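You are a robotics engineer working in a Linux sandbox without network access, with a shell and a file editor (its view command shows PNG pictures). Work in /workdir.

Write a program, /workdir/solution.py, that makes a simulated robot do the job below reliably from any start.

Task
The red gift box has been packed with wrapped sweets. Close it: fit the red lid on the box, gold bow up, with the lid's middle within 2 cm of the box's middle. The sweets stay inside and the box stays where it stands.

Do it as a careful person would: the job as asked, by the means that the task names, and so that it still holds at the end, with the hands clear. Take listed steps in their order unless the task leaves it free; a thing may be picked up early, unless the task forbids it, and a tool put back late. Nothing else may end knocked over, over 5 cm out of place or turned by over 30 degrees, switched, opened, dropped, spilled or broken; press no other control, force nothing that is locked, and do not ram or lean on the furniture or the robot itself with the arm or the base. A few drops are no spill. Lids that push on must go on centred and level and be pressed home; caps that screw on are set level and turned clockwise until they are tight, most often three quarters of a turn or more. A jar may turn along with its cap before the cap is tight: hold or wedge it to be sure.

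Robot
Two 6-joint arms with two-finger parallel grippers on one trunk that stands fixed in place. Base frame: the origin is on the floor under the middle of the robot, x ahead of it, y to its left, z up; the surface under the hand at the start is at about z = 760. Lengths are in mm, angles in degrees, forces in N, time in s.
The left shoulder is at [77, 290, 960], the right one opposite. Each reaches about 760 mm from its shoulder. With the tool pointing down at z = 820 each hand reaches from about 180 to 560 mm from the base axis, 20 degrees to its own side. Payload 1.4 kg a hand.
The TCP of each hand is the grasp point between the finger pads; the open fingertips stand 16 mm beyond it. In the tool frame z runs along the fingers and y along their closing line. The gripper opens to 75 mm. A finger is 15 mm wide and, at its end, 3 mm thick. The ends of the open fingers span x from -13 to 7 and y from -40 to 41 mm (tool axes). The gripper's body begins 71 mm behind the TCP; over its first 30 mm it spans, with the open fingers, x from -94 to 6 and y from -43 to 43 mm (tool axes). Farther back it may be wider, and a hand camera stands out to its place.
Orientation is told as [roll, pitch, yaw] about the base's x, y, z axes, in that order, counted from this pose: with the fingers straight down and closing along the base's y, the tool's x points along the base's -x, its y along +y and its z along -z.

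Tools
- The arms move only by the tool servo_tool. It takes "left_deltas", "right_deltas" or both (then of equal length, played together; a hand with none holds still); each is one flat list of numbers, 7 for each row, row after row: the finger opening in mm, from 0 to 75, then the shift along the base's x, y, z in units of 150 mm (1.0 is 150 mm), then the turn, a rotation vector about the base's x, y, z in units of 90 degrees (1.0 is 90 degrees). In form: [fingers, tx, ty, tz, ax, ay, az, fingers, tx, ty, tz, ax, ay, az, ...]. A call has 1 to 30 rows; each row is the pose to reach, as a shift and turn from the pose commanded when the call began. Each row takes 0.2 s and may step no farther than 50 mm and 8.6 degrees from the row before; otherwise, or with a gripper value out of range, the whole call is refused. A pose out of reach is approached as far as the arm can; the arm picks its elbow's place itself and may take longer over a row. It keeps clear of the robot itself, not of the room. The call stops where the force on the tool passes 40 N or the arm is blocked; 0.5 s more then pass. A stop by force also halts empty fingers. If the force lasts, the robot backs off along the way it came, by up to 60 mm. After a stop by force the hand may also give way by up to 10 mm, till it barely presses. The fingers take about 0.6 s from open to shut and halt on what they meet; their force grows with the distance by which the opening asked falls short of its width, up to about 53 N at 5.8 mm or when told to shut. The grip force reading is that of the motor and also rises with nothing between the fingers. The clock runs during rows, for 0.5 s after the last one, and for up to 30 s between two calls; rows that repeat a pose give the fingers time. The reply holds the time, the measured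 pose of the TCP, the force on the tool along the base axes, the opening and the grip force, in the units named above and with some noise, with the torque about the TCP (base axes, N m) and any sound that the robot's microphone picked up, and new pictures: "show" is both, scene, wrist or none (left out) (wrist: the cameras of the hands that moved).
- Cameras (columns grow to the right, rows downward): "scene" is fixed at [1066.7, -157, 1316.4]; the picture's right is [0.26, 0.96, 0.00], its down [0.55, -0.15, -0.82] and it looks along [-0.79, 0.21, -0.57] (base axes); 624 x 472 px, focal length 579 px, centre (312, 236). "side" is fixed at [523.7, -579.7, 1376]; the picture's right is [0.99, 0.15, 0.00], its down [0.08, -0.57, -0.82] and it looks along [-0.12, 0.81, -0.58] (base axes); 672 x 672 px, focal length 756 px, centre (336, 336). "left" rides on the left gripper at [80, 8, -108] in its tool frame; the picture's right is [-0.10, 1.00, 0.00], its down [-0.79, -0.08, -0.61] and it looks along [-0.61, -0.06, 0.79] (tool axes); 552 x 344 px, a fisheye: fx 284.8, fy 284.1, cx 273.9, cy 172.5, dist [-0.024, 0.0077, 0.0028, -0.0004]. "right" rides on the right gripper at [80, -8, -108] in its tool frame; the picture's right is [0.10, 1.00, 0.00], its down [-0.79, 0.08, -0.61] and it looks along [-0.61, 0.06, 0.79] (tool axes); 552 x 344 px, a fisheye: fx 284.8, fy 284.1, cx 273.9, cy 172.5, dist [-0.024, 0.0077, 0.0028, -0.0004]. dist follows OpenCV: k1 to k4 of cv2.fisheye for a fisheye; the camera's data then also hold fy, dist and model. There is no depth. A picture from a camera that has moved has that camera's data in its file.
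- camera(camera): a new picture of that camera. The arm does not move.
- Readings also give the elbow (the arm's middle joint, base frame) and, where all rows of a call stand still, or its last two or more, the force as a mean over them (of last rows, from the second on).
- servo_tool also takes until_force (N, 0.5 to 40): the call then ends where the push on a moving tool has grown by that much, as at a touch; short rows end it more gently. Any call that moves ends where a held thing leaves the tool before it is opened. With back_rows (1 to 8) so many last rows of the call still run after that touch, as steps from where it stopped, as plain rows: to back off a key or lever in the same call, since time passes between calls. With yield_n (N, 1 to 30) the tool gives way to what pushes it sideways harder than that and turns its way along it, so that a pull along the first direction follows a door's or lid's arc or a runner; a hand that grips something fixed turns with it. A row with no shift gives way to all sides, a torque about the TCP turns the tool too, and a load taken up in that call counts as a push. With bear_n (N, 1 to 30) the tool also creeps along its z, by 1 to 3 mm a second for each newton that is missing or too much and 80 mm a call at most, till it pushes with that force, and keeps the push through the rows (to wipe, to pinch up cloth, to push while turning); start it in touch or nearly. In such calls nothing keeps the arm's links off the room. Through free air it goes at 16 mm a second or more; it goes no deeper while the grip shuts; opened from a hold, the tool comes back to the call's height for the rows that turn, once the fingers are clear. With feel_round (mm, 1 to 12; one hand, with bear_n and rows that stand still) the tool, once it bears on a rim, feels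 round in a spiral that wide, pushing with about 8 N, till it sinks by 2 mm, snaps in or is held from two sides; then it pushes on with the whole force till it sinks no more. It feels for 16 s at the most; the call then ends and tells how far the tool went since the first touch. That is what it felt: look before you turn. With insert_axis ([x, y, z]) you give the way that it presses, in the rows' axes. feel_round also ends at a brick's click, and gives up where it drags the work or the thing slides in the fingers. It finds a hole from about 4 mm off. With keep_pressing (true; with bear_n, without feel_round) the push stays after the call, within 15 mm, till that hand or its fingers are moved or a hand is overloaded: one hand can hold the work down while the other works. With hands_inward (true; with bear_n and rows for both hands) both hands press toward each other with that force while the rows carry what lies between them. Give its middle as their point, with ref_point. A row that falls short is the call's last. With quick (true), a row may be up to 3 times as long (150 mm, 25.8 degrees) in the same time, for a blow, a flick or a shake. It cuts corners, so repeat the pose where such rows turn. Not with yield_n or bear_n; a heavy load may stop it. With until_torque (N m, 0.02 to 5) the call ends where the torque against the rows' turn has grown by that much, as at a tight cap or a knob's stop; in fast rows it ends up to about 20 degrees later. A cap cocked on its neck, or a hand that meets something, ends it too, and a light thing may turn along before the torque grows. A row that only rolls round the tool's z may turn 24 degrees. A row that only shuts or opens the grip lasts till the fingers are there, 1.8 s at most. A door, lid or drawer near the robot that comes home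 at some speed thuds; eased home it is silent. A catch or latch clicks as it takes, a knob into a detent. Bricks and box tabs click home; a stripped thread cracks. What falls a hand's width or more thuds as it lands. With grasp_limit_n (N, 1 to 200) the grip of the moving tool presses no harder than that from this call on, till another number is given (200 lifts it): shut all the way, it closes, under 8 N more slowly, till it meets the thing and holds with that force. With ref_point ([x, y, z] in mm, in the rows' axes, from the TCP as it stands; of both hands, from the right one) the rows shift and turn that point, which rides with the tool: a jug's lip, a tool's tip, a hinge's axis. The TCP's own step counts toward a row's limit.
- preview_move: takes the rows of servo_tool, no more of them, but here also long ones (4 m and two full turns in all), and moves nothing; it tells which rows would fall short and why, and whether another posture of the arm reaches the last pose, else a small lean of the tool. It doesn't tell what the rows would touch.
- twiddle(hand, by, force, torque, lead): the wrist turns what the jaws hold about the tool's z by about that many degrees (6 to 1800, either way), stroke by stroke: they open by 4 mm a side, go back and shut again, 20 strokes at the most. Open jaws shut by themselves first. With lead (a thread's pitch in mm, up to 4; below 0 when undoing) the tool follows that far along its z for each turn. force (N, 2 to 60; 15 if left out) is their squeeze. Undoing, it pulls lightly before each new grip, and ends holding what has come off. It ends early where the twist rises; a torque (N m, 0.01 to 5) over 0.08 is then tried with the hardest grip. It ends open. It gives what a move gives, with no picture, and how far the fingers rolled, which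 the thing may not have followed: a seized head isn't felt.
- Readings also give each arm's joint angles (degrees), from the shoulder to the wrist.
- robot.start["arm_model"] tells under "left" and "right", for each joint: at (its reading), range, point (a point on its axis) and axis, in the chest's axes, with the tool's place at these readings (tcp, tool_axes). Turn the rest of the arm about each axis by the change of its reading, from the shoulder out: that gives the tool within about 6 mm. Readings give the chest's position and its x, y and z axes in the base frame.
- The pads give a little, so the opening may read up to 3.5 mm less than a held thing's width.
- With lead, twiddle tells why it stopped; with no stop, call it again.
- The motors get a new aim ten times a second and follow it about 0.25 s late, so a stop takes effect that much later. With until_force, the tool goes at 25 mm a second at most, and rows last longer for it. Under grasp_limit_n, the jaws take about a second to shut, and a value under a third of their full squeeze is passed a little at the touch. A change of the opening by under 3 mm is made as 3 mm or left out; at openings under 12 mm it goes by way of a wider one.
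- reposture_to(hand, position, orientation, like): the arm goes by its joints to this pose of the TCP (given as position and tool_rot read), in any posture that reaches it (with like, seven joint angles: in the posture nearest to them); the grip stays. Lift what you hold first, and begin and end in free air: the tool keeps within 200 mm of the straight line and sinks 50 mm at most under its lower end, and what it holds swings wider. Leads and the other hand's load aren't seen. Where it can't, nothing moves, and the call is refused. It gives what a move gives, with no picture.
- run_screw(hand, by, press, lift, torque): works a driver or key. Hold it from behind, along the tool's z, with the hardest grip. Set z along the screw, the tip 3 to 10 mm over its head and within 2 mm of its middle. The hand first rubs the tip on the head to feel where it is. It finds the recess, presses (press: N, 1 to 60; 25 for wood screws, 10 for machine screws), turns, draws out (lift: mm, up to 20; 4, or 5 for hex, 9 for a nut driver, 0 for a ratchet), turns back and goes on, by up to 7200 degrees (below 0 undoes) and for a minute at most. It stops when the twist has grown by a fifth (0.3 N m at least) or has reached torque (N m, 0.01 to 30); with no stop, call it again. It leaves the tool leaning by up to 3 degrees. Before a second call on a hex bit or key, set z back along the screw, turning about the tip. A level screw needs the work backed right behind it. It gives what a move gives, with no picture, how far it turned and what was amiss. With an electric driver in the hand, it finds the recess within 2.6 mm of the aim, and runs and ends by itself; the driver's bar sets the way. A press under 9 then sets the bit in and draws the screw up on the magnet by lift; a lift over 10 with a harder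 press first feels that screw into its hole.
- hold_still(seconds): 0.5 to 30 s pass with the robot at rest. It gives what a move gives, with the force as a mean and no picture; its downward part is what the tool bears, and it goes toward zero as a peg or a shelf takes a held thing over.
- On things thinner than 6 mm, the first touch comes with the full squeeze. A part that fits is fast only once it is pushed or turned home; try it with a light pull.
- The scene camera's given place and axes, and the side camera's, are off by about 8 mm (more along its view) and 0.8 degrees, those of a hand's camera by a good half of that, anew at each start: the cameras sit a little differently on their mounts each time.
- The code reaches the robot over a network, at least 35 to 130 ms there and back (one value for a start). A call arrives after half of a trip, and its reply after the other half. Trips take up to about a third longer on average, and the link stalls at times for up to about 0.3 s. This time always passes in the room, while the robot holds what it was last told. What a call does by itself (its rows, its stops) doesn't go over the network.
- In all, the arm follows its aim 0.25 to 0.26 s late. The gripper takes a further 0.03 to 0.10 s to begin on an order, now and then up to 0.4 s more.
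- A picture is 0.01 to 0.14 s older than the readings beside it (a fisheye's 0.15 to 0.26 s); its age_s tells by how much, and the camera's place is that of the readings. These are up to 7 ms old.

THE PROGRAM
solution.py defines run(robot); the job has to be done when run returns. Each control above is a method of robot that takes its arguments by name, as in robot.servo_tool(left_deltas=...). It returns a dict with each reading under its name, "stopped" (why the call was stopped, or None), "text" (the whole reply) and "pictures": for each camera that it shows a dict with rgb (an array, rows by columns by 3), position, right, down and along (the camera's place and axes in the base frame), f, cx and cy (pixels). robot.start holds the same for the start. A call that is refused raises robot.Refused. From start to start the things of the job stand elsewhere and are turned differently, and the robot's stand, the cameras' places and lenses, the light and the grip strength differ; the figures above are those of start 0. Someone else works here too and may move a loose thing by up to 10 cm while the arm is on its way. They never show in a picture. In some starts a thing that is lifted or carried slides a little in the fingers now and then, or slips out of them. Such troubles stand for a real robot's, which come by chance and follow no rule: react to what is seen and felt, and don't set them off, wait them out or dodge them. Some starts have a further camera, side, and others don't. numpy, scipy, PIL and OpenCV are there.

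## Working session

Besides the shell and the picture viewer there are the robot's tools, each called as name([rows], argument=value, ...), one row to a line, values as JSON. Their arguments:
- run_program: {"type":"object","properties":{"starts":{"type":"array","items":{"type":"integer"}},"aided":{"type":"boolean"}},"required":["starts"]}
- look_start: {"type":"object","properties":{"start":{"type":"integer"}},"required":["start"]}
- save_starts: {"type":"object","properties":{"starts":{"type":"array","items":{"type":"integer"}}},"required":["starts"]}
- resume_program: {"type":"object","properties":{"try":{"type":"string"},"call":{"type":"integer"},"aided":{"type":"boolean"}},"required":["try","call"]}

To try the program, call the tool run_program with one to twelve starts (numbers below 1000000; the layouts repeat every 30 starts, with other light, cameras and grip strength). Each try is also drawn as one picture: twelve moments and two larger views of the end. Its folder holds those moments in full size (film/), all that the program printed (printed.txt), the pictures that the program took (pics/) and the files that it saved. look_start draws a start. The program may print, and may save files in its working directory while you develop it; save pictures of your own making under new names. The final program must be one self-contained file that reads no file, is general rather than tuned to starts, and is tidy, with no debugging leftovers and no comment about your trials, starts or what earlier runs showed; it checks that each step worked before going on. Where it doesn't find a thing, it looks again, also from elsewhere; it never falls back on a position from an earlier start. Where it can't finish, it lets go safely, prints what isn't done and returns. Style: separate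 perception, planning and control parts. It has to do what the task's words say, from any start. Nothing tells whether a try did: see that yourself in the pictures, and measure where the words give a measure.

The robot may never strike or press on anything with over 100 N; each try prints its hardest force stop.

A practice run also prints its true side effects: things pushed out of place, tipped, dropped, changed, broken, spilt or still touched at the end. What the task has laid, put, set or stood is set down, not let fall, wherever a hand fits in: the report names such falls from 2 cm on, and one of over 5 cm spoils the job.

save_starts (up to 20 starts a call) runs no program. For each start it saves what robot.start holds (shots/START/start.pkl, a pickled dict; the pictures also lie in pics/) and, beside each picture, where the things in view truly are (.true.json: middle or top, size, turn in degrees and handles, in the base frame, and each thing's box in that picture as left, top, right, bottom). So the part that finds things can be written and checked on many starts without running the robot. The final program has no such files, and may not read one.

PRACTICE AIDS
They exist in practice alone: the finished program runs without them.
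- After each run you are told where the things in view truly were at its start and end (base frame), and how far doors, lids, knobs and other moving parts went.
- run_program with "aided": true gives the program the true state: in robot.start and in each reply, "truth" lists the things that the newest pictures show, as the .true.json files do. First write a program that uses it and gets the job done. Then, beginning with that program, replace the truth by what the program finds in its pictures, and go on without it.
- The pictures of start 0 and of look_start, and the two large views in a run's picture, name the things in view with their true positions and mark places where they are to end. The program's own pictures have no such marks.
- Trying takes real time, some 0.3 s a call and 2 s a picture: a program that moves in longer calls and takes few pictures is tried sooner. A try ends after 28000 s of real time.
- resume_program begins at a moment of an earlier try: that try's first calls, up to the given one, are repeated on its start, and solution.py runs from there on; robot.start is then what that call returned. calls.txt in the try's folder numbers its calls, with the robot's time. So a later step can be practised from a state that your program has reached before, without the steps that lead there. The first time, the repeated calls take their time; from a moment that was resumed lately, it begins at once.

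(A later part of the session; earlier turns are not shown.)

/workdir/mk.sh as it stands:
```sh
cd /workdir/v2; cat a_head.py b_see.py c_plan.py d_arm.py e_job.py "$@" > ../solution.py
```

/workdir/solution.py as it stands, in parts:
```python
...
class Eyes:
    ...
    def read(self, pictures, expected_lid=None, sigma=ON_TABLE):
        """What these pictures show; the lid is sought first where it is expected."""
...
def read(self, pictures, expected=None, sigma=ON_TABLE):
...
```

```bash
cd /workdir && cat v2/c_plan.py v2/d_arm.py
```

```text
# ---------------------------------------------------------------- planning

ELBOW, STRAIGHT_ELBOW = 2, 17.0     # the elbow's place among the joints, and its angle at full stretch
BEST_TILT, TILTS = 25, range(10, 56, 5)
SKEWS = (0, 15, -15, 30, -30, 45, -45)
FINGERTIP_GAP = 3.0                 # between the fingertips and the top of the lid
CARRY_HEIGHT = BOX_HEIGHT + 30      # of the lid's foot over the table
DRAG_LENGTH = 80.0
CORNERS = np.array([(1, 1, 0), (-1, 1, 0), (-1, -1, 0), (1, -1, 0)])

# Outermost points of the gripper's body and of its camera, in tool axes.
HAND_POINTS = np.array([(x, y, z) for x, z in ((-94, -71), (-94, -101), (6, -71)) for y in (-43, 0, 43)]
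                       + [(x, y, z) for x, z in ((50, -100), (92, -99), (110, -123)) for y in (-25, 0, 25)])

Pinch = namedtuple("Pinch", "hand opening tool held")   # tool and held: before and after it, in the lid's axes
Drag = namedtuple("Drag", "hand opening tool pull")


class Chain:
    """An arm's six turning joints, from the robot's own model of them."""

    def __init__(self, start, hand):
        model = start["arm_model"][hand]
        chest = pose(start["chest position"], np.transpose(start["chest axes"]))
        self.turning = length(model["axis"]) > 0.5
        self.rest = np.array(model["at"])[self.turning]
        self.low, self.high = np.array(model["range"], float)[self.turning].T
        self.low[ELBOW] = STRAIGHT_ELBOW
        self.points = place(chest, np.array(model["point"])[self.turning])
        self.axes = unit(np.array(model["axis"])[self.turning] @ chest[:3, :3].T)
        self.shoulder = self.points[0]
        self.tool = chest @ pose(model["tcp"], Rotation.from_matrix(np.transpose(model["tool_axes"])).as_matrix())

    def links(self, joints):
        """The tool's pose, and each joint's point and axis."""
        frame, points, axes = np.eye(4), [], []
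        for spin, point, axis in zip(turn(self.axes * (joints - self.rest)[:, None]), self.points, self.axes):
            points.append(place(frame, point))
            axes.append(frame[:3, :3] @ axis)
            frame = frame @ pose(point - spin @ point, spin)
        return frame @ self.tool, np.array(points), np.array(axes)

    def forward(self, joints):
        return self.links(joints)[0]

    def solve(self, goal, joints):
        """The joint angles nearest to these that give the tool this pose, or None if it is out of reach."""
        for _ in range(30):
            tool, points, axes = self.links(joints)
            miss = offset(goal, tool) * [1, 1, 1, 3, 3, 3]
            if length(miss) < 0.03:
                return joints
            rates = np.vstack([np.radians(np.cross(axes, tool[:3, 3] - points)).T, 3 * axes.T])
            step = np.linalg.solve(rates.T @ rates + 0.002 * np.eye(6), rates.T @ miss)
            joints = np.clip(joints + step * min(1, 25 / np.abs(step).max()), self.low, self.high)
        return None

    def strain(self, goals):
        """0 for poses well within reach, more as a joint nears its limit, infinite beyond it."""
        joints, margin = self.rest, np.inf
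        for goal in goals:
            joints = self.solve(goal, joints)
            if joints is None:
                return np.inf
            margin = min(margin, np.min(joints - self.low), np.min(self.high - joints))
        return max(0.0, 30 - margin) ** 2 / 10

    def bearing(self, frame):
        """The compass direction from the shoulder to the frame."""
        return np.degrees(np.arctan2(frame[1, 3] - self.shoulder[1], frame[0, 3] - self.shoulder[0]))

    def span(self, frame):
        return length(frame[:2, 3] - self.shoulder[:2])


def hand_rotation(direction, tilt):
    """Fingers closing level, leaning from straight down by tilt toward the compass direction."""
    return turn(direction * Z) @ turn(-tilt * Y) @ FINGERS_DOWN


def over_lid(spot, direction, tilt):
    """The tool in the lid's axes, leaning toward direction, with its fingertips just over a spot of the top."""
    angle = np.radians(tilt)
    height = LID_HEIGHT + FINGERTIP_GAP + 16 * np.cos(angle) + 6 * np.sin(angle)
    return pose(spot, turn(direction * Z)) @ pose((-7 * np.sin(angle), 0, height), hand_rotation(0, tilt))


def distance_to_box(points, box):
    local = np.abs(place(inverse(box), points) - BOX_HEIGHT / 2 * Z)
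    return length(np.maximum(local - (BOX_HALF, BOX_HALF, BOX_HEIGHT / 2), 0))


def hand_is_clear(tool, box):
    points = place(tool, HAND_POINTS)
    return points[:, 2].min() > TABLE_Z + 22 and distance_to_box(points, box).min() > 18


def lid_can_turn(lid, box, angle):
    """Whether the lid lies flat and can be turned on the table by this angle without meeting the box."""
    outline = np.vstack([np.linspace(a, b, 9) for a, b in zip(CORNERS, np.roll(CORNERS, 1, 0))]) * LID_HALF
    swept = np.vstack([place(moved(lid, [0, 0, 0, 0, 0, part]), outline) for part in np.linspace(0, angle, 5)])
    return slope(lid) < 4 and distance_to_box(swept, box).min() > 6


def plan_seat(arm, held, box, lid):
    """The quarter turn of the lid on the box that suits the hand holding it best, and its strain."""
    options = []
    for quarters in range(4):
        spin = pose(rotation=turn(90 * quarters * Z))
        tools = [box @ pose(height * Z) @ spin @ held for height in (CARRY_HEIGHT, BOX_HEIGHT - LID_DEPTH)]
        swing = length(offset(box @ spin, lid)[3:])
        if swing < 140:
            options.append((arm.strain(tools) + 0.1 * swing, quarters))
    strain, quarters = min(options)
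    return pose(rotation=turn(90 * quarters * Z)), strain


def cheapest(options, further_cost):
    """Of (cost, option) pairs, the option that costs least with its further cost added; None if all are endless."""
    best, least = None, np.inf
    for cost, option in sorted(options, key=lambda pair: pair[0]):
        if cost >= least:
            break
        cost += further_cost(option)
        if cost < least:
            best, least = option, cost
    return best


def plan_pinch(arms, lid, box, most_strain):
    """The easiest pinch on the bow from which the lid can be put on the box, or None.

    A far lid takes a leaning hand, or a pinch short of the knot. Fingers that close askew turn the
    lid on the table into line with them."""
    options = []
    for (hand, arm), skew in product(arms.items(), SKEWS):
        if skew and not lid_can_turn(lid, box, skew):
            continue
        for end, tilt, short in product((0, 180), TILTS, (0, 22) if abs(skew) <= 30 else (0,)):
            spot = short * X if end else -short * X
            pinch = Pinch(hand, 75.0 if skew else 45.0, over_lid(spot, end + skew, tilt), over_lid(spot, end, tilt))
            sideways = abs((heading(lid) + end + skew - arm.chain.bearing(lid) + 180) % 360 - 180)
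            if sideways < 120 and hand_is_clear(lid @ pinch.tool, box):
                options.append((abs(tilt - BEST_TILT) + 0.6 * abs(skew) + short + 0.5 * max(0, sideways - 45)
                                + 0.1 * arm.chain.span(lid), pinch))

    def strain(pinch):
        arm, tool = arms[pinch.hand], lid @ pinch.tool
        lifting = arm.strain([tool, moved(tool, CARRY_HEIGHT * Z)])
        if lifting > most_strain:
            return np.inf
        return lifting + plan_seat(arm, pinch.held, box, tool @ inverse(pinch.held))[1]
    return cheapest(options, strain)


def plan_drag(arms, lid, box):
    """A way to draw a far lid nearer with the fingertips on a corner of its top, or None."""
    if slope(lid) > 4:
        return None
    options, centre = [], lid[:3, 3]
    room = min(distance_to_box(centre, box), np.sqrt(2) * LID_HALF + 5)
    for (hand, arm), aside, tilt, swerve in product(arms.items(), (0, 20, -20, 40, -40), TILTS, range(-75, 76, 15)):
        bearing = arm.chain.bearing(lid)
        pull = -DRAG_LENGTH * turn((bearing + swerve) * Z)[:, 0]
        spot = 35 * min(CORNERS, key=lambda corner: length(place(lid, corner) - arm.chain.shoulder))
        tool = over_lid(spot, bearing + aside - heading(lid), tilt)
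        parts = (0, 0.5, 1)
        if all(hand_is_clear(moved(lid @ tool, part * pull), box) and distance_to_box(centre + part * pull, box) >= room
               for part in parts):
            options.append((0.5 * abs(tilt - BEST_TILT) + 0.3 * abs(aside) + 0.5 * arm.chain.span(moved(lid, pull)),
                            Drag(hand, 0.0, tool, pull)))
    return cheapest(options, lambda drag: arms[drag.hand].strain([lid @ drag.tool, moved(lid @ drag.tool, drag.pull)]))


def plan_lookout(hand, box):
    """A pose beside the box, out of the other hand's way, from which this hand's camera sees box and lid."""
    side = 1 if hand == "left" else -1
    return pose(box[:3, 3] + (-10, side * 235, 175), hand_rotation(-side * 85, 30))


def plan_fitting(box, spin, corner):
    """Poses of the lid that hook one of its corners over the box and let the rest follow.

    The lid starts tipped and wide of that corner, so neither need be exact. It sinks, slides until its
    skirt meets the box there, sinks on like a pair of shears and comes level."""
    def lid_at(wide, height, tip):
        tipped = pose(wide * corner + (BOX_HEIGHT + height) * Z, turn(tip * np.cross(Z, corner)))
        return box @ tipped @ spin
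    return [lid_at(*step) for step in ((6, 22, 5), (6, 2, 5), (-3.5, 1, 5), (-3.5, -10, 4.5), (-2, -18, 0))]


def plan_survey(hand, direction):
    """A high pose from which this hand's camera looks over the table, turned outward by direction."""
    side = 1 if hand == "left" else -1
    return pose((370, side * 220, TABLE_Z + 250), hand_rotation(side * direction, 15))


def corners_from(point, box):
    return sorted(CORNERS, key=lambda corner: length(place(box, corner) - point))


def at_carry_height(lid):
    return pose([*lid[:2, 3], TABLE_Z + CARRY_HEIGHT + LID_HALF * np.sin(np.radians(slope(lid)))], lid[:3, :3])


def is_started(lid, box):
    """Whether the lid's skirt is over the box's rim all round."""
    feet = place(inverse(box) @ lid, LID_HALF * CORNERS)
    return length(feet.mean(0)[:2]) < 8 and feet[:, 2].max() < BOX_HEIGHT - 3


def is_closed(lid, box):
    """Whether the lid is centred on the box, level and all the way down."""
    feet = place(inverse(box) @ lid, LID_HALF * CORNERS)
    return is_started(lid, box) and np.abs(feet[:, 2] - (BOX_HEIGHT - LID_DEPTH)).max() < 6


# ---------------------------------------------------------------- control

JOINT_SLACK = np.array([0.2, 0.7, 0.5, 0.45, 0.45, 0.25])   # by which friction holds a moving joint back
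MOST_LEAD = 2.5
ROW_UNITS = np.repeat([150.0, 90.0], 3)
GRIP_FORCE = 35
BOW_WIDTHS = (12.0, 21.0)      # openings at which the fingers lie flat on the bow


class Arm:
    """Moves one hand to poses as the cameras see them, leading each joint by what holds it back."""

    def __init__(self, robot, hand):
        self.robot, self.hand = robot, hand
        self.chain = Chain(robot.start, hand)
        self.bias = np.zeros(6)                              # from the tool's pose as read to its pose as seen
        self.leads = np.array([-JOINT_SLACK, JOINT_SLACK])   # for joints turning down and up
        self.note(robot.start)
        self.aim, self.opening = self.chain.tool, 75.0       # as last commanded

    def note(self, reply):
        position, angles, joints, self.width = (reply[f"{self.hand}_{key}"] for key in
                                                ("position", "tool_rot", "joint angles", "grip_width"))
        self.tool = pose(position, Rotation.from_euler("xyz", angles, degrees=True).as_matrix() @ FINGERS_DOWN)
        self.joints = self.nearest(self.tool, np.array(joints)[self.chain.turning])

    def nearest(self, frame, joints):
        solved = self.chain.solve(frame, joints)
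        return joints if solved is None else solved

    @property
    def seen(self):
        return moved(self.tool, self.bias)

    @property
    def holds_bow(self):
        return self.opening == 0 and BOW_WIDTHS[0] < self.width < BOW_WIDTHS[1]

    def strain(self, goals):
        return self.chain.strain([moved(goal, -self.bias) for goal in goals])

    def play(self, aims, **options):
        """Commands the poses one after another; False if the robot stopped or fell short on the way."""
        aims = subdivide(self.aim, aims, 45, 8)
        for first in range(0, len(aims), 30):
            part = aims[first:first + 30]
            rows = [np.r_[self.opening, offset(aim, self.aim) / ROW_UNITS] for aim in part]
            try:
                reply = self.robot.servo_tool(**{f"{self.hand}_deltas": np.ravel(rows).tolist()}, **options)
            except self.robot.Refused:
                return False
            self.note(reply)
            if reply["stopped"] or "out of reach" in reply["text"]:
                self.aim = self.tool
                return False
            self.aim = part[-1]
        return True

    def move(self, *goals, step=25.0, touching=False):
        """Goes straight through the goals, by step mm a row at most; False if it did not get there.

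        What the joints then lack in free air corrects their leads."""
        joints = turned_at = before = self.joints
        lead, aims = self.nearest(self.aim, joints) - joints, []
        *path, last = [self.tool] + subdivide(self.tool, [moved(goal, -self.bias) for goal in goals],
                                              step, min(5, step / 3))
        for target in path[1:] + subdivide(path[-1], [last], 4, 1.3):      # easing in, so that no joint overshoots
            joints = self.nearest(target, joints)
            moving = np.abs(joints - turned_at) > 0.08
            lead = np.where(moving, np.where(joints > turned_at, self.leads[1], self.leads[0]), lead)
            turned_at = np.where(moving, joints, turned_at)
            aims.append(self.chain.forward(joints + lead))
        if not self.play(aims + aims[-1:]):
            return False
        if not touching:
            for row, sign in zip(self.leads, (-1, 1)):
                went = (lead == row) & (sign * (self.joints - before) > -0.1)
                row[went] = np.clip(lead + 0.7 * (joints - self.joints), -MOST_LEAD, MOST_LEAD)[went]
        return near(self.chain.forward(joints), last, 1, 1)

    def settle(self, goal, step, tolerance=2.5):
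        """Moves to the goal and makes up for what the readings still lack."""
        for _ in range(3):
            if not self.move(goal, step=step):
                return False
            if near(self.seen, goal, tolerance, 1.2):
                break
        return True

    def grip(self, opening, force=GRIP_FORCE):
        self.opening = opening
        self.play([self.aim] * 2, grasp_limit_n=force)
```

```bash
cd /workdir && cat v2/e_job.py v2/f_run.py v2/dbg.py v2/x2.py brief.sh pr.sh
```

```text
# ---------------------------------------------------------------- the job

ROUNDS, DRAGS = 12, 4          # the most tries at the whole job, and of them at drawing the lid nearer
EASY_STRAIN = 15.0
HOME_PRESS, DRAG_PRESS = 10.0, 20.0    # how far beyond what it touches a soft arm is sent, to press on it


class Setback(Exception):
    """A step did not work: the hand lets go, and the job starts over from a new look."""


class Job:
    """Runs the steps, and looks after each to see whether it worked."""

    def __init__(self, robot):
        self.robot = robot
        self.arms = {hand: Arm(robot, hand) for hand in ("left", "right")}
        self.eyes = Eyes(robot.start, self.arms)
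        self.worker = None          # the arm that is at the lid
        self.held = None            # its tool in the axes of the lid, while it holds that
        self.taken_from = None      # where the lid lay before
        self.drags = 0
        self.take_in(robot.start["pictures"])

    def close_box(self):
        """Gives None once the closed box has been seen with the hands clear, or else what went wrong last."""
        trouble = "it did not stay on"
        for _ in range(ROUNDS):
            if not self.find_things():
                return "the lid or the box cannot be found"
            if is_closed(self.lid, self.box):
                return None
            plan = self.choose()
            if plan is None:
                return "neither hand reaches the bow"
            try:
                self.approach(plan)
                if isinstance(plan, Drag):
                    self.drag(plan)
                else:
                    self.pick_up(plan)
                    self.put_on()
            except Setback as setback:
                trouble = str(setback)
                self.put_back()
            self.let_go()
            self.look(self.lid)
        return None if self.find_things() and is_closed(self.lid, self.box) else trouble

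    def choose(self):
        plan = plan_pinch(self.arms, self.lid, self.box, EASY_STRAIN)
        if plan is None and self.drags < DRAGS:
            plan = plan_drag(self.arms, self.lid, self.box)
        return plan or plan_pinch(self.arms, self.lid, self.box, np.inf)

    def take_in(self, pictures, expected=None, sigma=ON_TABLE):
        self.lid, self.box, tools = self.eyes.read(pictures, expected, sigma)
        for hand, tool in tools.items():
            self.arms[hand].bias = offset(tool, self.arms[hand].tool)
        return self.lid is not None and self.box is not None

    def look(self, expected):
        """Takes new pictures with all cameras; tells whether they show both the lid and the box."""
        reply = self.robot.hold_still(seconds=0.5)
        for arm in self.arms.values():
            arm.note(reply)
        pictures = {name: self.robot.camera(camera=name)["pictures"][name] for name in self.robot.start["pictures"]}
        lies_flat = self.held is None and (expected is None or expected[2, 3] < TABLE_Z + 2)
        return self.take_in(pictures, expected, ON_TABLE if lies_flat else IN_THE_AIR)

    def look_closely(self, expected):
        if not (self.look(expected) or self.look(expected)):
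            raise Setback("the lid or the box went out of sight")

    def find_things(self):
        """Looks from other places, if need be, until both the lid and the box are seen."""
        for direction in (-20, 10, 40, -45):
            if self.lid is not None and self.box is not None:
                break
            for hand, arm in self.arms.items():
                arm.move(plan_survey(hand, direction))
            self.look(self.lid)
        return self.lid is not None and self.box is not None

    def approach(self, plan):
        """Brings the fingertips down to the lid, steering by their camera, while the other hand watches."""
        for hand, arm in self.arms.items():
            lookout = plan_lookout(hand, self.box)
            if hand != plan.hand and not near(arm.seen, lookout, 60, 15):
                arm.move(lookout)
        self.worker = arm = self.arms[plan.hand]
        arm.opening, lid, box = plan.opening, self.lid, self.box
        for height in (75, 28, 28, 28):
            over = moved(self.lid @ plan.tool, height * Z)
            if height < 75 and near(arm.seen, over, 12, 3):
                break
            if not arm.move(over, step=25 if height == 75 else 12):
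                raise Setback("the hand did not get over the lid")
            self.look_closely(self.lid)
            if not (near(self.lid, lid, 20, 10) and near(self.box, box, 20, 180)):
                raise Setback("the lid or the box was moved")
        if not arm.settle(self.lid @ plan.tool, step=6):
            raise Setback("the hand did not get down to the lid")

    def drag(self, plan):
        self.drags += 1
        pressing = moved(self.lid @ plan.tool, -(FINGERTIP_GAP + DRAG_PRESS) * Z)
        self.worker.move(pressing, moved(pressing, plan.pull), step=8, touching=True)

    def pick_up(self, plan):
        arm = self.worker
        arm.grip(0)
        if not arm.holds_bow:
            raise Setback("the fingers missed the bow")
        self.held = plan.held
        self.taken_from = self.carried
        self.carry(at_carry_height(self.carried), step=15)
        self.check_load()

    @property
    def carried(self):
        return self.worker.seen @ inverse(self.held)

    def carry(self, *lids, **options):
        self.worker.move(*(lid @ self.held for lid in lids), **options)
        if not self.worker.holds_bow:
            raise Setback("the lid slipped out of the fingers")

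    def check_load(self):
        """Sees where the lid is from the box, and how it now sits in the fingers."""
        self.look_closely(self.carried)
        held = inverse(self.lid) @ self.worker.seen
        if not (self.worker.holds_bow and near(held, self.held, 40, 180)):
            raise Setback("the lid slipped out of the fingers")
        self.held = held

    def put_on(self):
        """Fits the lid on and presses it home; where it catches on the rim, lifts it and tries another corner."""
        for attempt in range(4):
            spin, strain = plan_seat(self.worker, self.held, self.box, self.lid)
            if strain == np.inf:
                raise Setback("the hand did not reach the box")
            corner = corners_from(self.worker.chain.shoulder, self.box)[(0, 1, 0, 2)[attempt]]
            for _ in range(4):
                self.carry(plan_fitting(self.box, spin, corner)[0], step=20)
                self.check_load()
                hover, hooked, *way_down = plan_fitting(self.box, spin, corner)
                if near(self.lid, hover, 12, 3):
                    break
            home = self.box @ pose((BOX_HEIGHT - LID_DEPTH - HOME_PRESS) * Z) @ spin
            self.worker.settle(hooked @ self.held, step=5)
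            self.carry(*way_down, step=3, touching=True)
            self.check_load()
            for _ in range(2):
                if is_started(self.lid, self.box):
                    self.carry(home, step=4, touching=True)
                    self.check_load()
                    if is_closed(self.lid, self.box):
                        return
            self.carry(at_carry_height(self.lid), step=8)
            self.check_load()
        raise Setback("the lid kept catching on the rim")

    def put_back(self):
        """Sets a lid that is still in the fingers down where it came from."""
        if self.held is not None and self.worker.holds_bow:
            lids = at_carry_height(self.carried), at_carry_height(self.taken_from), self.taken_from
            self.worker.move(*(lid @ self.held for lid in lids), step=12, touching=True)
            self.lid = self.taken_from

    def let_go(self):
        """Opens the fingers if they are on something, and takes the hand up and away."""
        arm, self.held = self.worker, None
        if arm.opening == 0 and arm.width > 3:
            arm.grip(min(75.0, arm.width + 28))
        above = moved(arm.seen, max(10, TABLE_Z + 165 - arm.seen[2, 3]) * Z)
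        arm.move(above, step=15)
        arm.opening = 75.0
        arm.move(plan_lookout(arm.hand, self.eyes.box))


def run(robot):
    trouble = Job(robot).close_box()
    print(f"Not done: the lid is not on the box; {trouble}." if trouble else "Done: the lid is seated on the box.")


import pickle as _pickle, time as _time
np.set_printoptions(suppress=True, linewidth=250, precision=1)
_LOG, _MOVES, _S = [], [], {}
_print = print
_out = open("dbg.txt", "w")
def print(*a):
    _print(*a, file=_out, flush=True)
class Spy:
    def __init__(s, r): s._r = r; _S["truth"] = r.start.get("truth")
    def __getattr__(s, k):
        v = getattr(s._r, k)
        if k not in ("camera", "servo_tool", "hold_still"): return v
        def call(**kw):
            rep = v(**kw)
            if kw.get("camera") == "scene": _S["truth"] = rep.get("truth")
            if k == "servo_tool":
                _S["reply"] = rep
                if rep["stopped"] or "out of reach" in rep["text"]:
                    print("STOP", rep["stopped"], [x[:200] for x in rep["text"].split("\n") if "reach" in x])
            return rep
        return call
_fit = fit
def fit(things, views, b=()):
    _fit(things, views, b); _S["fit"] = (things, views); _S["n"] = _S.get("n", 0) + 1
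_read = Eyes.read
def read(self, pictures, expected=None, sigma=ON_TABLE):
    _S["n"] = 0
    state = _pickle.dumps(self.__dict__)
    S = _read(self, pictures, expected, sigma)
    things, views = _S["fit"]
    tr = {t["name"]: t for t in (_S["truth"] or [])}
    t = m = ""
    if "box lid" in tr and "gift box" in tr:
        l, b = tr["box lid"], tr["gift box"]
        t = "TRUE %d %d %d y%d t%d" % (*(np.array(l["centre"]) - b["centre"] + [0, 0, 5]), (l["yaw"] - b["yaw"] + 45) % 90 - 45, l["tilt"])
    if S.box is not None: m = "box %.0f %.0f y%.1f" % (*S.box[:2, 3], (heading(S.box) + 45) % 90 - 45)
    if S.box is not None and S.lid is not None:
        m += " lid-box %.1f %.1f %.1f y%.1f t%.1f" % (*offset(S.lid, S.box)[:3], (heading(S.lid) - heading(S.box) + 45) % 90 - 45, slope(S.lid))
    print("SEE", len(_LOG), m, t, "|", " ".join(v.name[:2] + " " + " ".join("%d/%d" % x.support.get(v.name, (0, 0)) for x in things) for v in views), "n%d" % _S["n"], "".join(h[0] for h in S.tools))
    _LOG.append(dict(tag="", lid=S.lid, box=S.box, pictures=pictures, cams={v.name: v.pose for v in views}, state=state, expected=expected, sigma=sigma, tr=tr))
    _pickle.dump(_LOG, open("log.pkl", "wb"))
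    return S
Eyes.read = read
_move = Arm.move
def move(self, *goals, **kw):
    way = offset(goals[-1], self.seen); j0 = self.joints; l0 = self.leads.copy()
    ok = _move(self, *goals, **kw)
    miss = offset(self.seen, goals[-1])
    print(" mv", self.hand[0], np.round(way).astype(int), "miss", np.round(miss[:3], 1), "%.1f" % length(miss[3:]), "F", np.round(_S["reply"][self.hand + "_wrist_force"]).astype(int), "w", self.width, "" if ok else "FAIL")
    _MOVES.append(dict(hand=self.hand, before=j0, goal=self.nearest(moved(goals[-1], -self.bias), self.joints), aim=self.nearest(self.aim, self.joints), after=self.joints, leads=l0, n=len(goals), touching=kw.get("touching"), width=self.width, ok=ok))
    _pickle.dump(_MOVES, open("moves.pkl", "wb"))
    return ok
Arm.move = move
_grip = Arm.grip
def grip(self, opening, *a, **kw):
    _grip(self, opening, *a, **kw); print(" grip", opening, self.width, _S["reply"][self.hand + "_grip_force"])
Arm.grip = grip
def _spy_plan(f):
    def plan(*a, **kw):
        g = f(*a, **kw)
        if g is None: print("PLAN", f.__name__, "none")
        else:
            z = g.tool[:3, 2]
            print("PLAN", f.__name__, g.hand, "tilt %.0f skew %.0f back %.0f" % (np.degrees(np.arccos(-z[2])), (np.degrees(np.arctan2(z[1], z[0])) + 90) % 180 - 90, length(g.tool[:2, 3])), getattr(g, "pull", ""))
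        return g
    return plan
plan_pinch, plan_drag = _spy_plan(plan_pinch), _spy_plan(plan_drag)
_setback = Setback.__init__
Setback.__init__ = lambda self, *a: (print("SETBACK", *a), _setback(self, *a))[1]
def run(robot):
    trouble = Job(Spy(robot)).close_box()
    print("RESULT", trouble); _print("RESULT", trouble)
for d in "$@"; do echo "== $d $(grep -c ^SEE $d/dbg.txt) looks"; grep -E "PLAN.*(left|right)|SETBACK|STOP|FAIL|grip 0|RESULT [^N]" $d/dbg.txt | sed 's/  */ /g; s/PLAN plan_//' | cut -c1-110 | tr '\n' ';'; echo; done
for d in ${@:-$(ls -d /workdir/runs/* | tail -1)}; do echo "== $d"; sed 's/  */ /g; s/\[ /[/g; s/ \]/]/g; s/\.0,/,/g; s/\.0\]/]/g; s/array//g' $d/dbg.txt | grep .; done
```

```bash
cd /workdir && sh mk.sh f_run.py && python3 -c "import ast;ast.parse(open('solution.py').read())" && wc solution.py && (python3 -m pyflakes solution.py 2>&1 | head) ; awk 'length>120' solution.py | wc -l
```

```text
 1020  6185 49367 solution.py
python3.13: No module named pyflakes
0
```

run_program(starts=[131,132,133,134,135,136])

```text
start 131: the program ran to its end; ended at 76 s after 68 calls; force stops 0; side effects: none; picture: runs/014_start131/film.png
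truly, at the start (base frame, mm): box lid middle [560.0, 72.0, 786.0], turned -139.0 degrees; gift box middle [390.0, 0.0, 791.0], turned -90.0 degrees; wrapped sweet middle [351.0, 15.0, 772.0], turned -90.0 degrees; wrapped sweet middle [377.0, -15.0, 772.0], turned -90.0 degrees; wrapped sweet middle [403.0, 15.0, 772.0], turned -90.0 degrees; wrapped sweet middle [429.0, -15.0, 772.0], turned -90.0 degrees; glue gun switch middle [656.0, -251.0, 782.0], turned to 12.0 degrees (shut -12.0, open 12.0); hot glue stick middle [697.0, -257.0, 834.0], turned 11.0 degrees; glitter bauble middle [699.0, -163.0, 775.0], turned 41.0 degrees
truly, at the end (base frame, mm): box lid middle [391.0, 1.0, 822.0], turned -90.0 degrees; gift box middle [391.0, 1.0, 791.0], turned -90.0 degrees; glue gun switch middle [656.0, -251.0, 782.0], turned to 12.0 degrees (shut -12.0, open 12.0); glitter bauble middle [699.0, -163.0, 775.0], turned 41.0 degrees; glue gun middle [708.0, -255.0, 800.0], turned 11.0 degrees; wooden star middle [722.0, -144.0, 765.0], turned -170.0 degrees; glue gun cord middle [646.0, -487.0, 766.0]; frosted craft berry middle [738.0, -89.0, 768.0], turned -104.0 degrees; frosted craft berry middle [759.0, -123.0, 768.0], turned -29.0 degrees; gold fir sprig middle [763.0, 69.0, 834.0], turned -138.0 degrees; glitter bauble middle [759.0, -78.0, 775.0], turned 173.0 degrees; wooden star middle [765.0, -104.0, 765.0], turned -158.0 degrees; frosted craft berry middle [791.0, -190.0, 768.0], turned 87.0 degrees
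truly, parts that move: glue gun switch turns from -12 (shut) to 12 (open) degrees: 12 at the start, 12 to 12 on the way, 12 at the end; glue gun trigger turns from 0 (shut) to 20 (open) degrees: -0 at the start, -0 to -0 on the way, -0 at the end; glue gun stand turns from 55 (shut) to 0 (open) degrees: -0 at the start, -0 to -0 on the way, -0 at the end
Done: the lid is seated on the box.

start 132: the program ran to its end; ended at 59 s after 49 calls; force stops 0; side effects: none; picture: runs/014_start132/film.png
truly, at the start (base frame, mm): box lid middle [600.0, 43.0, 786.0], turned -116.0 degrees; gift box middle [440.0, 0.0, 791.0], turned -90.0 degrees; wrapped sweet middle [427.0, -15.0, 772.0], turned -90.0 degrees; wrapped sweet middle [401.0, 15.0, 772.0], turned -90.0 degrees; wrapped sweet middle [453.0, 15.0, 772.0], turned -90.0 degrees; wrapped sweet middle [479.0, -15.0, 772.0], turned -90.0 degrees
truly, at the end (base frame, mm): box lid middle [446.0, 2.0, 822.0], turned -90.0 degrees; gift box middle [447.0, 2.0, 791.0], turned -90.0 degrees; glue gun switch middle [706.0, -251.0, 782.0], turned to 12.0 degrees (shut -12.0, open 12.0); hot glue stick middle [747.0, -257.0, 834.0], turned 11.0 degrees; glue gun feed collar middle [771.0, -252.0, 822.0], slid to -0.0 (shut 0.0, open 4.0); glitter bauble middle [749.0, -163.0, 775.0], turned 41.0 degrees; glue gun trigger middle [764.0, -254.0, 788.0], turned to -0.0 degrees (shut 0.0, open 20.0); glue gun middle [758.0, -255.0, 800.0], turned 11.0 degrees; wooden star middle [772.0, -144.0, 765.0], turned -170.0 degrees; glue gun cord middle [696.0, -487.0, 766.0]; frosted craft berry middle [788.0, -89.0, 768.0], turned -104.0 degrees; glue gun stand middle [819.0, -243.0, 767.0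], turned to -0.0 degrees (shut 55.0, open 0.0); frosted craft berry middle [809.0, -123.0, 768.0], turned -29.0 degrees; gold fir sprig middle [813.0, 69.0, 834.0], turned -138.0 degrees; glitter bauble middle [809.0, -78.0, 775.0], turned 173.0 degrees; wooden star middle [815.0, -104.0, 765.0], turned -158.0 degrees
truly, parts that move: left table drawer slides from 0 (shut) to 320 (open) mm: 0 at the start, 0 to 0 on the way, 0 at the end; glue gun switch turns from -12 (shut) to 12 (open) degrees: 12 at the start, 12 to 12 on the way, 12 at the end; glue gun feed collar slides from 0 (shut) to 4 (open) mm: -0 at the start, -0 to -0 on the way, -0 at the end; glue gun trigger turns from 0 (shut) to 20 (open) degrees: -0 at the start, -0 to -0 on the way, -0 at the end; glue gun stand turns from 55 (shut) to 0 (open) degrees: -0 at the start, -0 to -0 on the way, -0 at the end
Done: the lid is seated on the box.

start 133: the program ran to its end; ended at 57 s after 54 calls; force stops 0; side effects: none; picture: runs/014_start133/film.png
truly, at the start (base frame, mm): box lid middle [578.0, 127.0, 786.0], turned 11.0 degrees; gift box middle [390.0, 50.0, 791.0], turned -90.0 degrees; wrapped sweet middle [351.0, 65.0, 772.0], turned -90.0 degrees; wrapped sweet middle [403.0, 65.0, 772.0], turned -90.0 degrees; wrapped sweet middle [377.0, 35.0, 772.0], turned -90.0 degrees; wrapped sweet middle [429.0, 35.0, 772.0], turned -90.0 degrees
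truly, at the end (base frame, mm): box lid middle [393.0, 50.0, 822.0], turned 0.0 degrees; gift box middle [393.0, 49.0, 791.0], turned -90.0 degrees; glue gun switch middle [656.0, -201.0, 782.0], turned to 12.0 degrees (shut -12.0, open 12.0); hot glue stick middle [697.0, -207.0, 834.0], turned 11.0 degrees; glitter bauble middle [699.0, -113.0, 775.0], turned 41.0 degrees; glue gun trigger middle [714.0, -204.0, 788.0], turned to -0.0 degrees (shut 0.0, open 20.0); glue gun middle [708.0, -205.0, 800.0], turned 11.0 degrees; wooden star middle [722.0, -94.0, 765.0], turned -170.0 degrees; glue gun cord middle [646.0, -437.0, 766.0]; frosted craft berry middle [738.0, -39.0, 768.0], turned -104.0 degrees; glue gun stand middle [769.0, -193.0, 767.0], turned to -0.0 degrees (shut 55.0, open 0.0); frosted craft berry middle [759.0, -73.0, 768.0], turned -29.0 degrees; gold fir sprig middle [763.0, 119.0, 834.0], turned -138.0 degrees; glitter bauble middle [759.0, -28.0, 775.0], turned 173.0 degrees; wooden star middle [765.0, -54.0, 765.0], turned -158.0 degrees; frosted craft berry middle [791.0, -140.0, 768.0], turned 87.0 degrees
truly, parts that move: glue gun switch turns from -12 (shut) to 12 (open) degrees: 12 at the start, 12 to 12 on the way, 12 at the end; glue gun trigger turns from 0 (shut) to 20 (open) degrees: -0 at the start, -0 to -0 on the way, -0 at the end; glue gun stand turns from 55 (shut) to 0 (open) degrees: -0 at the start, -0 to -0 on the way, -0 at the end
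Done: the lid is seated on the box.

start 134: the program ran to its end; ended at 78 s after 64 calls; force stops 0; side effects: none; picture: runs/014_start134/film.png
truly, at the start (base frame, mm): box lid middle [643.0, 105.0, 786.0], turned -39.0 degrees; gift box middle [440.0, 50.0, 791.0], turned -90.0 degrees; wrapped sweet middle [401.0, 65.0, 772.0], turned -90.0 degrees; wrapped sweet middle [453.0, 65.0, 772.0], turned -90.0 degrees; wrapped sweet middle [427.0, 35.0, 772.0], turned -90.0 degrees; wrapped sweet middle [479.0, 35.0, 772.0], turned -90.0 degrees
truly, at the end (base frame, mm): box lid middle [444.0, 48.0, 822.0], turned -90.0 degrees; gift box middle [445.0, 48.0, 791.0], turned -90.0 degrees; glue gun switch middle [706.0, -201.0, 782.0], turned to 12.0 degrees (shut -12.0, open 12.0); hot glue stick middle [747.0, -207.0, 834.0], turned 11.0 degrees; glitter bauble middle [749.0, -113.0, 775.0], turned 41.0 degrees; glue gun trigger middle [764.0, -204.0, 788.0], turned to -0.0 degrees (shut 0.0, open 20.0); glue gun middle [758.0, -205.0, 800.0], turned 11.0 degrees; wooden star middle [772.0, -94.0, 765.0], turned -170.0 degrees; glue gun cord middle [696.0, -437.0, 766.0]; frosted craft berry middle [788.0, -39.0, 768.0], turned -104.0 degrees; glue gun stand middle [819.0, -193.0, 767.0], turned to -0.0 degrees (shut 55.0, open 0.0); gold fir sprig middle [813.0, 119.0, 834.0], turned -138.0 degrees; frosted craft berry middle [809.0, -73.0, 768.0], turned -29.0 degrees; glitter bauble middle [809.0, -28.0, 775.0], turned 173.0 degrees; wooden star middle [815.0, -54.0, 765.0], turned -158.0 degrees; frosted craft berry middle [841.0, -140.0, 768.0], turned 87.0 degrees
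truly, parts that move: glue gun switch turns from -12 (shut) to 12 (open) degrees: 12 at the start, 12 to 12 on the way, 12 at the end; glue gun trigger turns from 0 (shut) to 20 (open) degrees: -0 at the start, -0 to -0 on the way, -0 at the end; glue gun stand turns from 55 (shut) to 0 (open) degrees: -0 at the start, -0 to -0 on the way, -0 at the end
Done: the lid is seated on the box.

start 135: the program ran to its end; ended at 81 s after 71 calls; force stops 0; side effects: none; picture: runs/014_start135/film.png
truly, at the start (base frame, mm): box lid middle [604.0, 45.0, 786.0], turned -62.0 degrees; gift box middle [390.0, 0.0, 791.0], turned -90.0 degrees; wrapped sweet middle [377.0, -15.0, 772.0], turned -90.0 degrees; wrapped sweet middle [351.0, 15.0, 772.0], turned -90.0 degrees; wrapped sweet middle [429.0, -15.0, 772.0], turned -90.0 degrees; wrapped sweet middle [403.0, 15.0, 772.0], turned -90.0 degrees; glue gun switch middle [656.0, -251.0, 782.0], turned to 12.0 degrees (shut -12.0, open 12.0); hot glue stick middle [697.0, -257.0, 834.0], turned 11.0 degrees; glitter bauble middle [699.0, -163.0, 775.0], turned 41.0 degrees
truly, at the end (base frame, mm): box lid middle [389.0, -2.0, 822.0], turned -91.0 degrees; gift box middle [390.0, -1.0, 791.0], turned -90.0 degrees; glue gun switch middle [656.0, -251.0, 782.0], turned to 12.0 degrees (shut -12.0, open 12.0); hot glue stick middle [697.0, -257.0, 834.0], turned 11.0 degrees; glue gun feed collar middle [721.0, -252.0, 822.0], slid to -0.0 (shut 0.0, open 4.0); glitter bauble middle [699.0, -163.0, 775.0], turned 41.0 degrees; glue gun trigger middle [714.0, -254.0, 788.0], turned to -0.0 degrees (shut 0.0, open 20.0); glue gun middle [708.0, -255.0, 800.0], turned 11.0 degrees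; wooden star middle [722.0, -144.0, 765.0], turned -170.0 degrees; glue gun cord middle [646.0, -487.0, 766.0]; frosted craft berry middle [738.0, -89.0, 768.0], turned -104.0 degrees; glue gun stand middle [769.0, -243.0, 767.0], turned to -0.0 degrees (shut 55.0, open 0.0); frosted craft berry middle [759.0, -123.0, 768.0], turned -29.0 degrees; gold fir sprig middle [763.0, 69.0, 834.0], turned -138.0 degrees; glitter bauble middle [759.0, -78.0, 775.0], turned 173.0 degrees; wooden star middle [765.0, -104.0, 765.0], turned -158.0 degrees
truly, parts that move: glue gun switch turns from -12 (shut) to 12 (open) degrees: 12 at the start, 12 to 12 on the way, 12 at the end; glue gun feed collar slides from 0 (shut) to 4 (open) mm: -0 at the start, -0 to -0 on the way, -0 at the end; glue gun trigger turns from 0 (shut) to 20 (open) degrees: -0 at the start, -0 to -0 on the way, -0 at the end; glue gun stand turns from 55 (shut) to 0 (open) degrees: -0 at the start, -0 to -0 on the way, -0 at the end
Done: the lid is seated on the box.

start 136: the program ran to its end; ended at 83 s after 70 calls; force stops 0; side effects: none; picture: runs/014_start136/film.png
truly, at the start (base frame, mm): box lid middle [586.0, 140.0, 786.0], turned -144.0 degrees; gift box middle [390.0, 50.0, 791.0], turned -90.0 degrees; wrapped sweet middle [377.0, 35.0, 772.0], turned -90.0 degrees; wrapped sweet middle [351.0, 65.0, 772.0], turned -90.0 degrees; wrapped sweet middle [403.0, 65.0, 772.0], turned -90.0 degrees; wrapped sweet middle [429.0, 35.0, 772.0], turned -90.0 degrees
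truly, at the end (base frame, mm): box lid middle [392.0, 50.0, 822.0], turned 180.0 degrees; gift box middle [392.0, 49.0, 791.0], turned -90.0 degrees; glue gun switch middle [656.0, -201.0, 782.0], turned to 12.0 degrees (shut -12.0, open 12.0); hot glue stick middle [697.0, -207.0, 834.0], turned 11.0 degrees; glitter bauble middle [699.0, -113.0, 775.0], turned 41.0 degrees; glue gun trigger middle [714.0, -204.0, 788.0], turned to -0.0 degrees (shut 0.0, open 20.0); glue gun middle [708.0, -205.0, 800.0], turned 11.0 degrees; wooden star middle [722.0, -94.0, 765.0], turned -170.0 degrees; glue gun cord middle [646.0, -437.0, 766.0]; frosted craft berry middle [738.0, -39.0, 768.0], turned -104.0 degrees; glue gun stand middle [769.0, -193.0, 767.0], turned to -0.0 degrees (shut 55.0, open 0.0); frosted craft berry middle [759.0, -73.0, 768.0], turned -29.0 degrees; gold fir sprig middle [763.0, 119.0, 834.0], turned -138.0 degrees; glitter bauble middle [759.0, -28.0, 775.0], turned 173.0 degrees; wooden star middle [765.0, -54.0, 765.0], turned -158.0 degrees; frosted craft berry middle [791.0, -140.0, 768.0], turned 87.0 degrees
truly, parts that move: glue gun switch turns from -12 (shut) to 12 (open) degrees: 12 at the start, 12 to 12 on the way, 12 at the end; glue gun trigger turns from 0 (shut) to 20 (open) degrees: -0 at the start, -0 to -0 on the way, -0 at the end; glue gun stand turns from 55 (shut) to 0 (open) degrees: -0 at the start, -0 to -0 on the way, -0 at the end
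Done: the lid is seated on the box.
```

View /workdir/runs/014_start132/film.png

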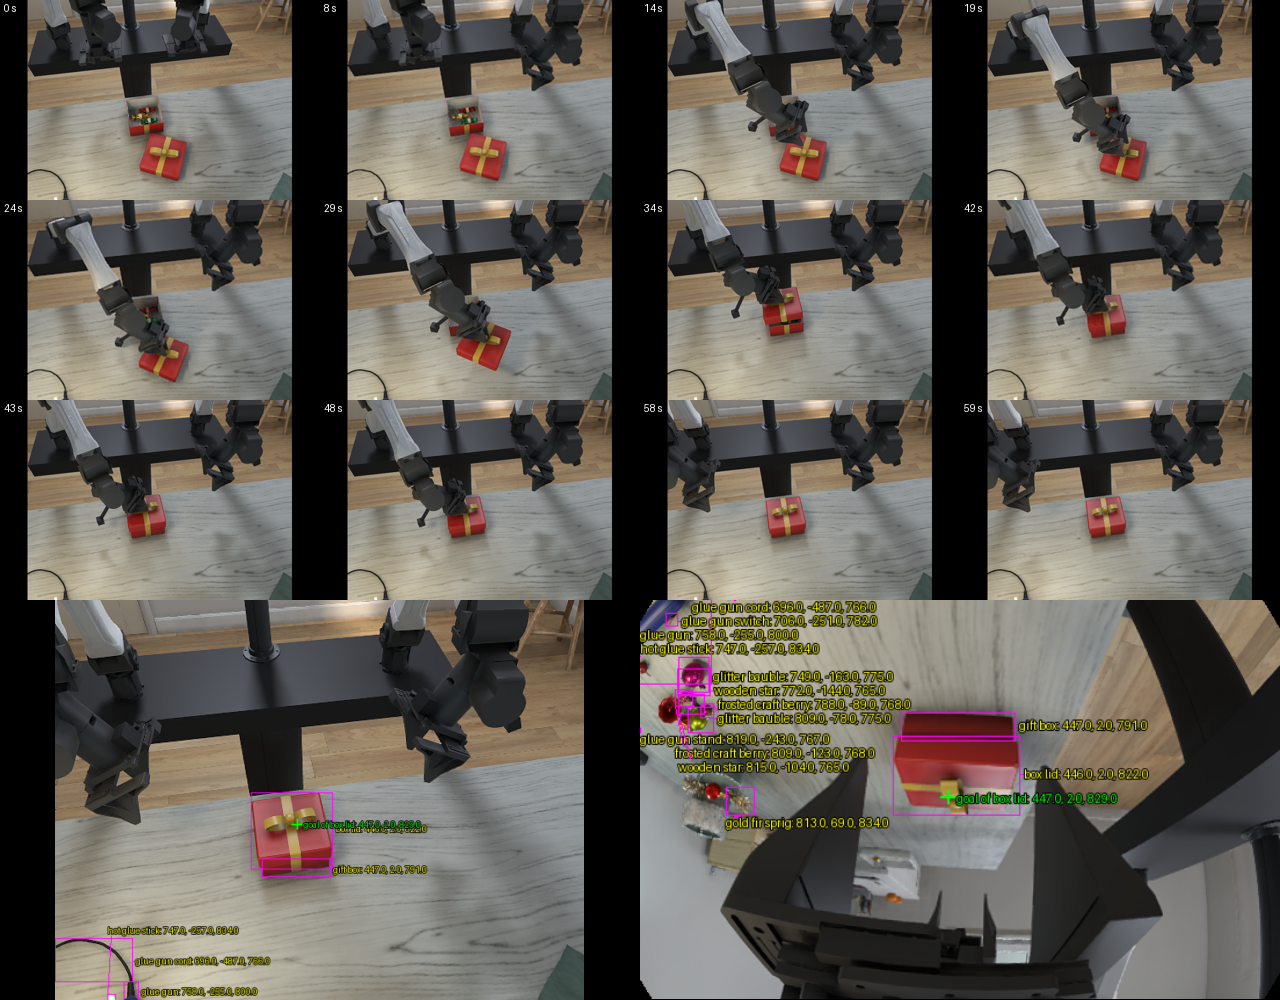

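```bash
cd /workdir && cp solution.py final_a.py && sh mk.sh dbg.py x2.py
```

```text
(no output)
```

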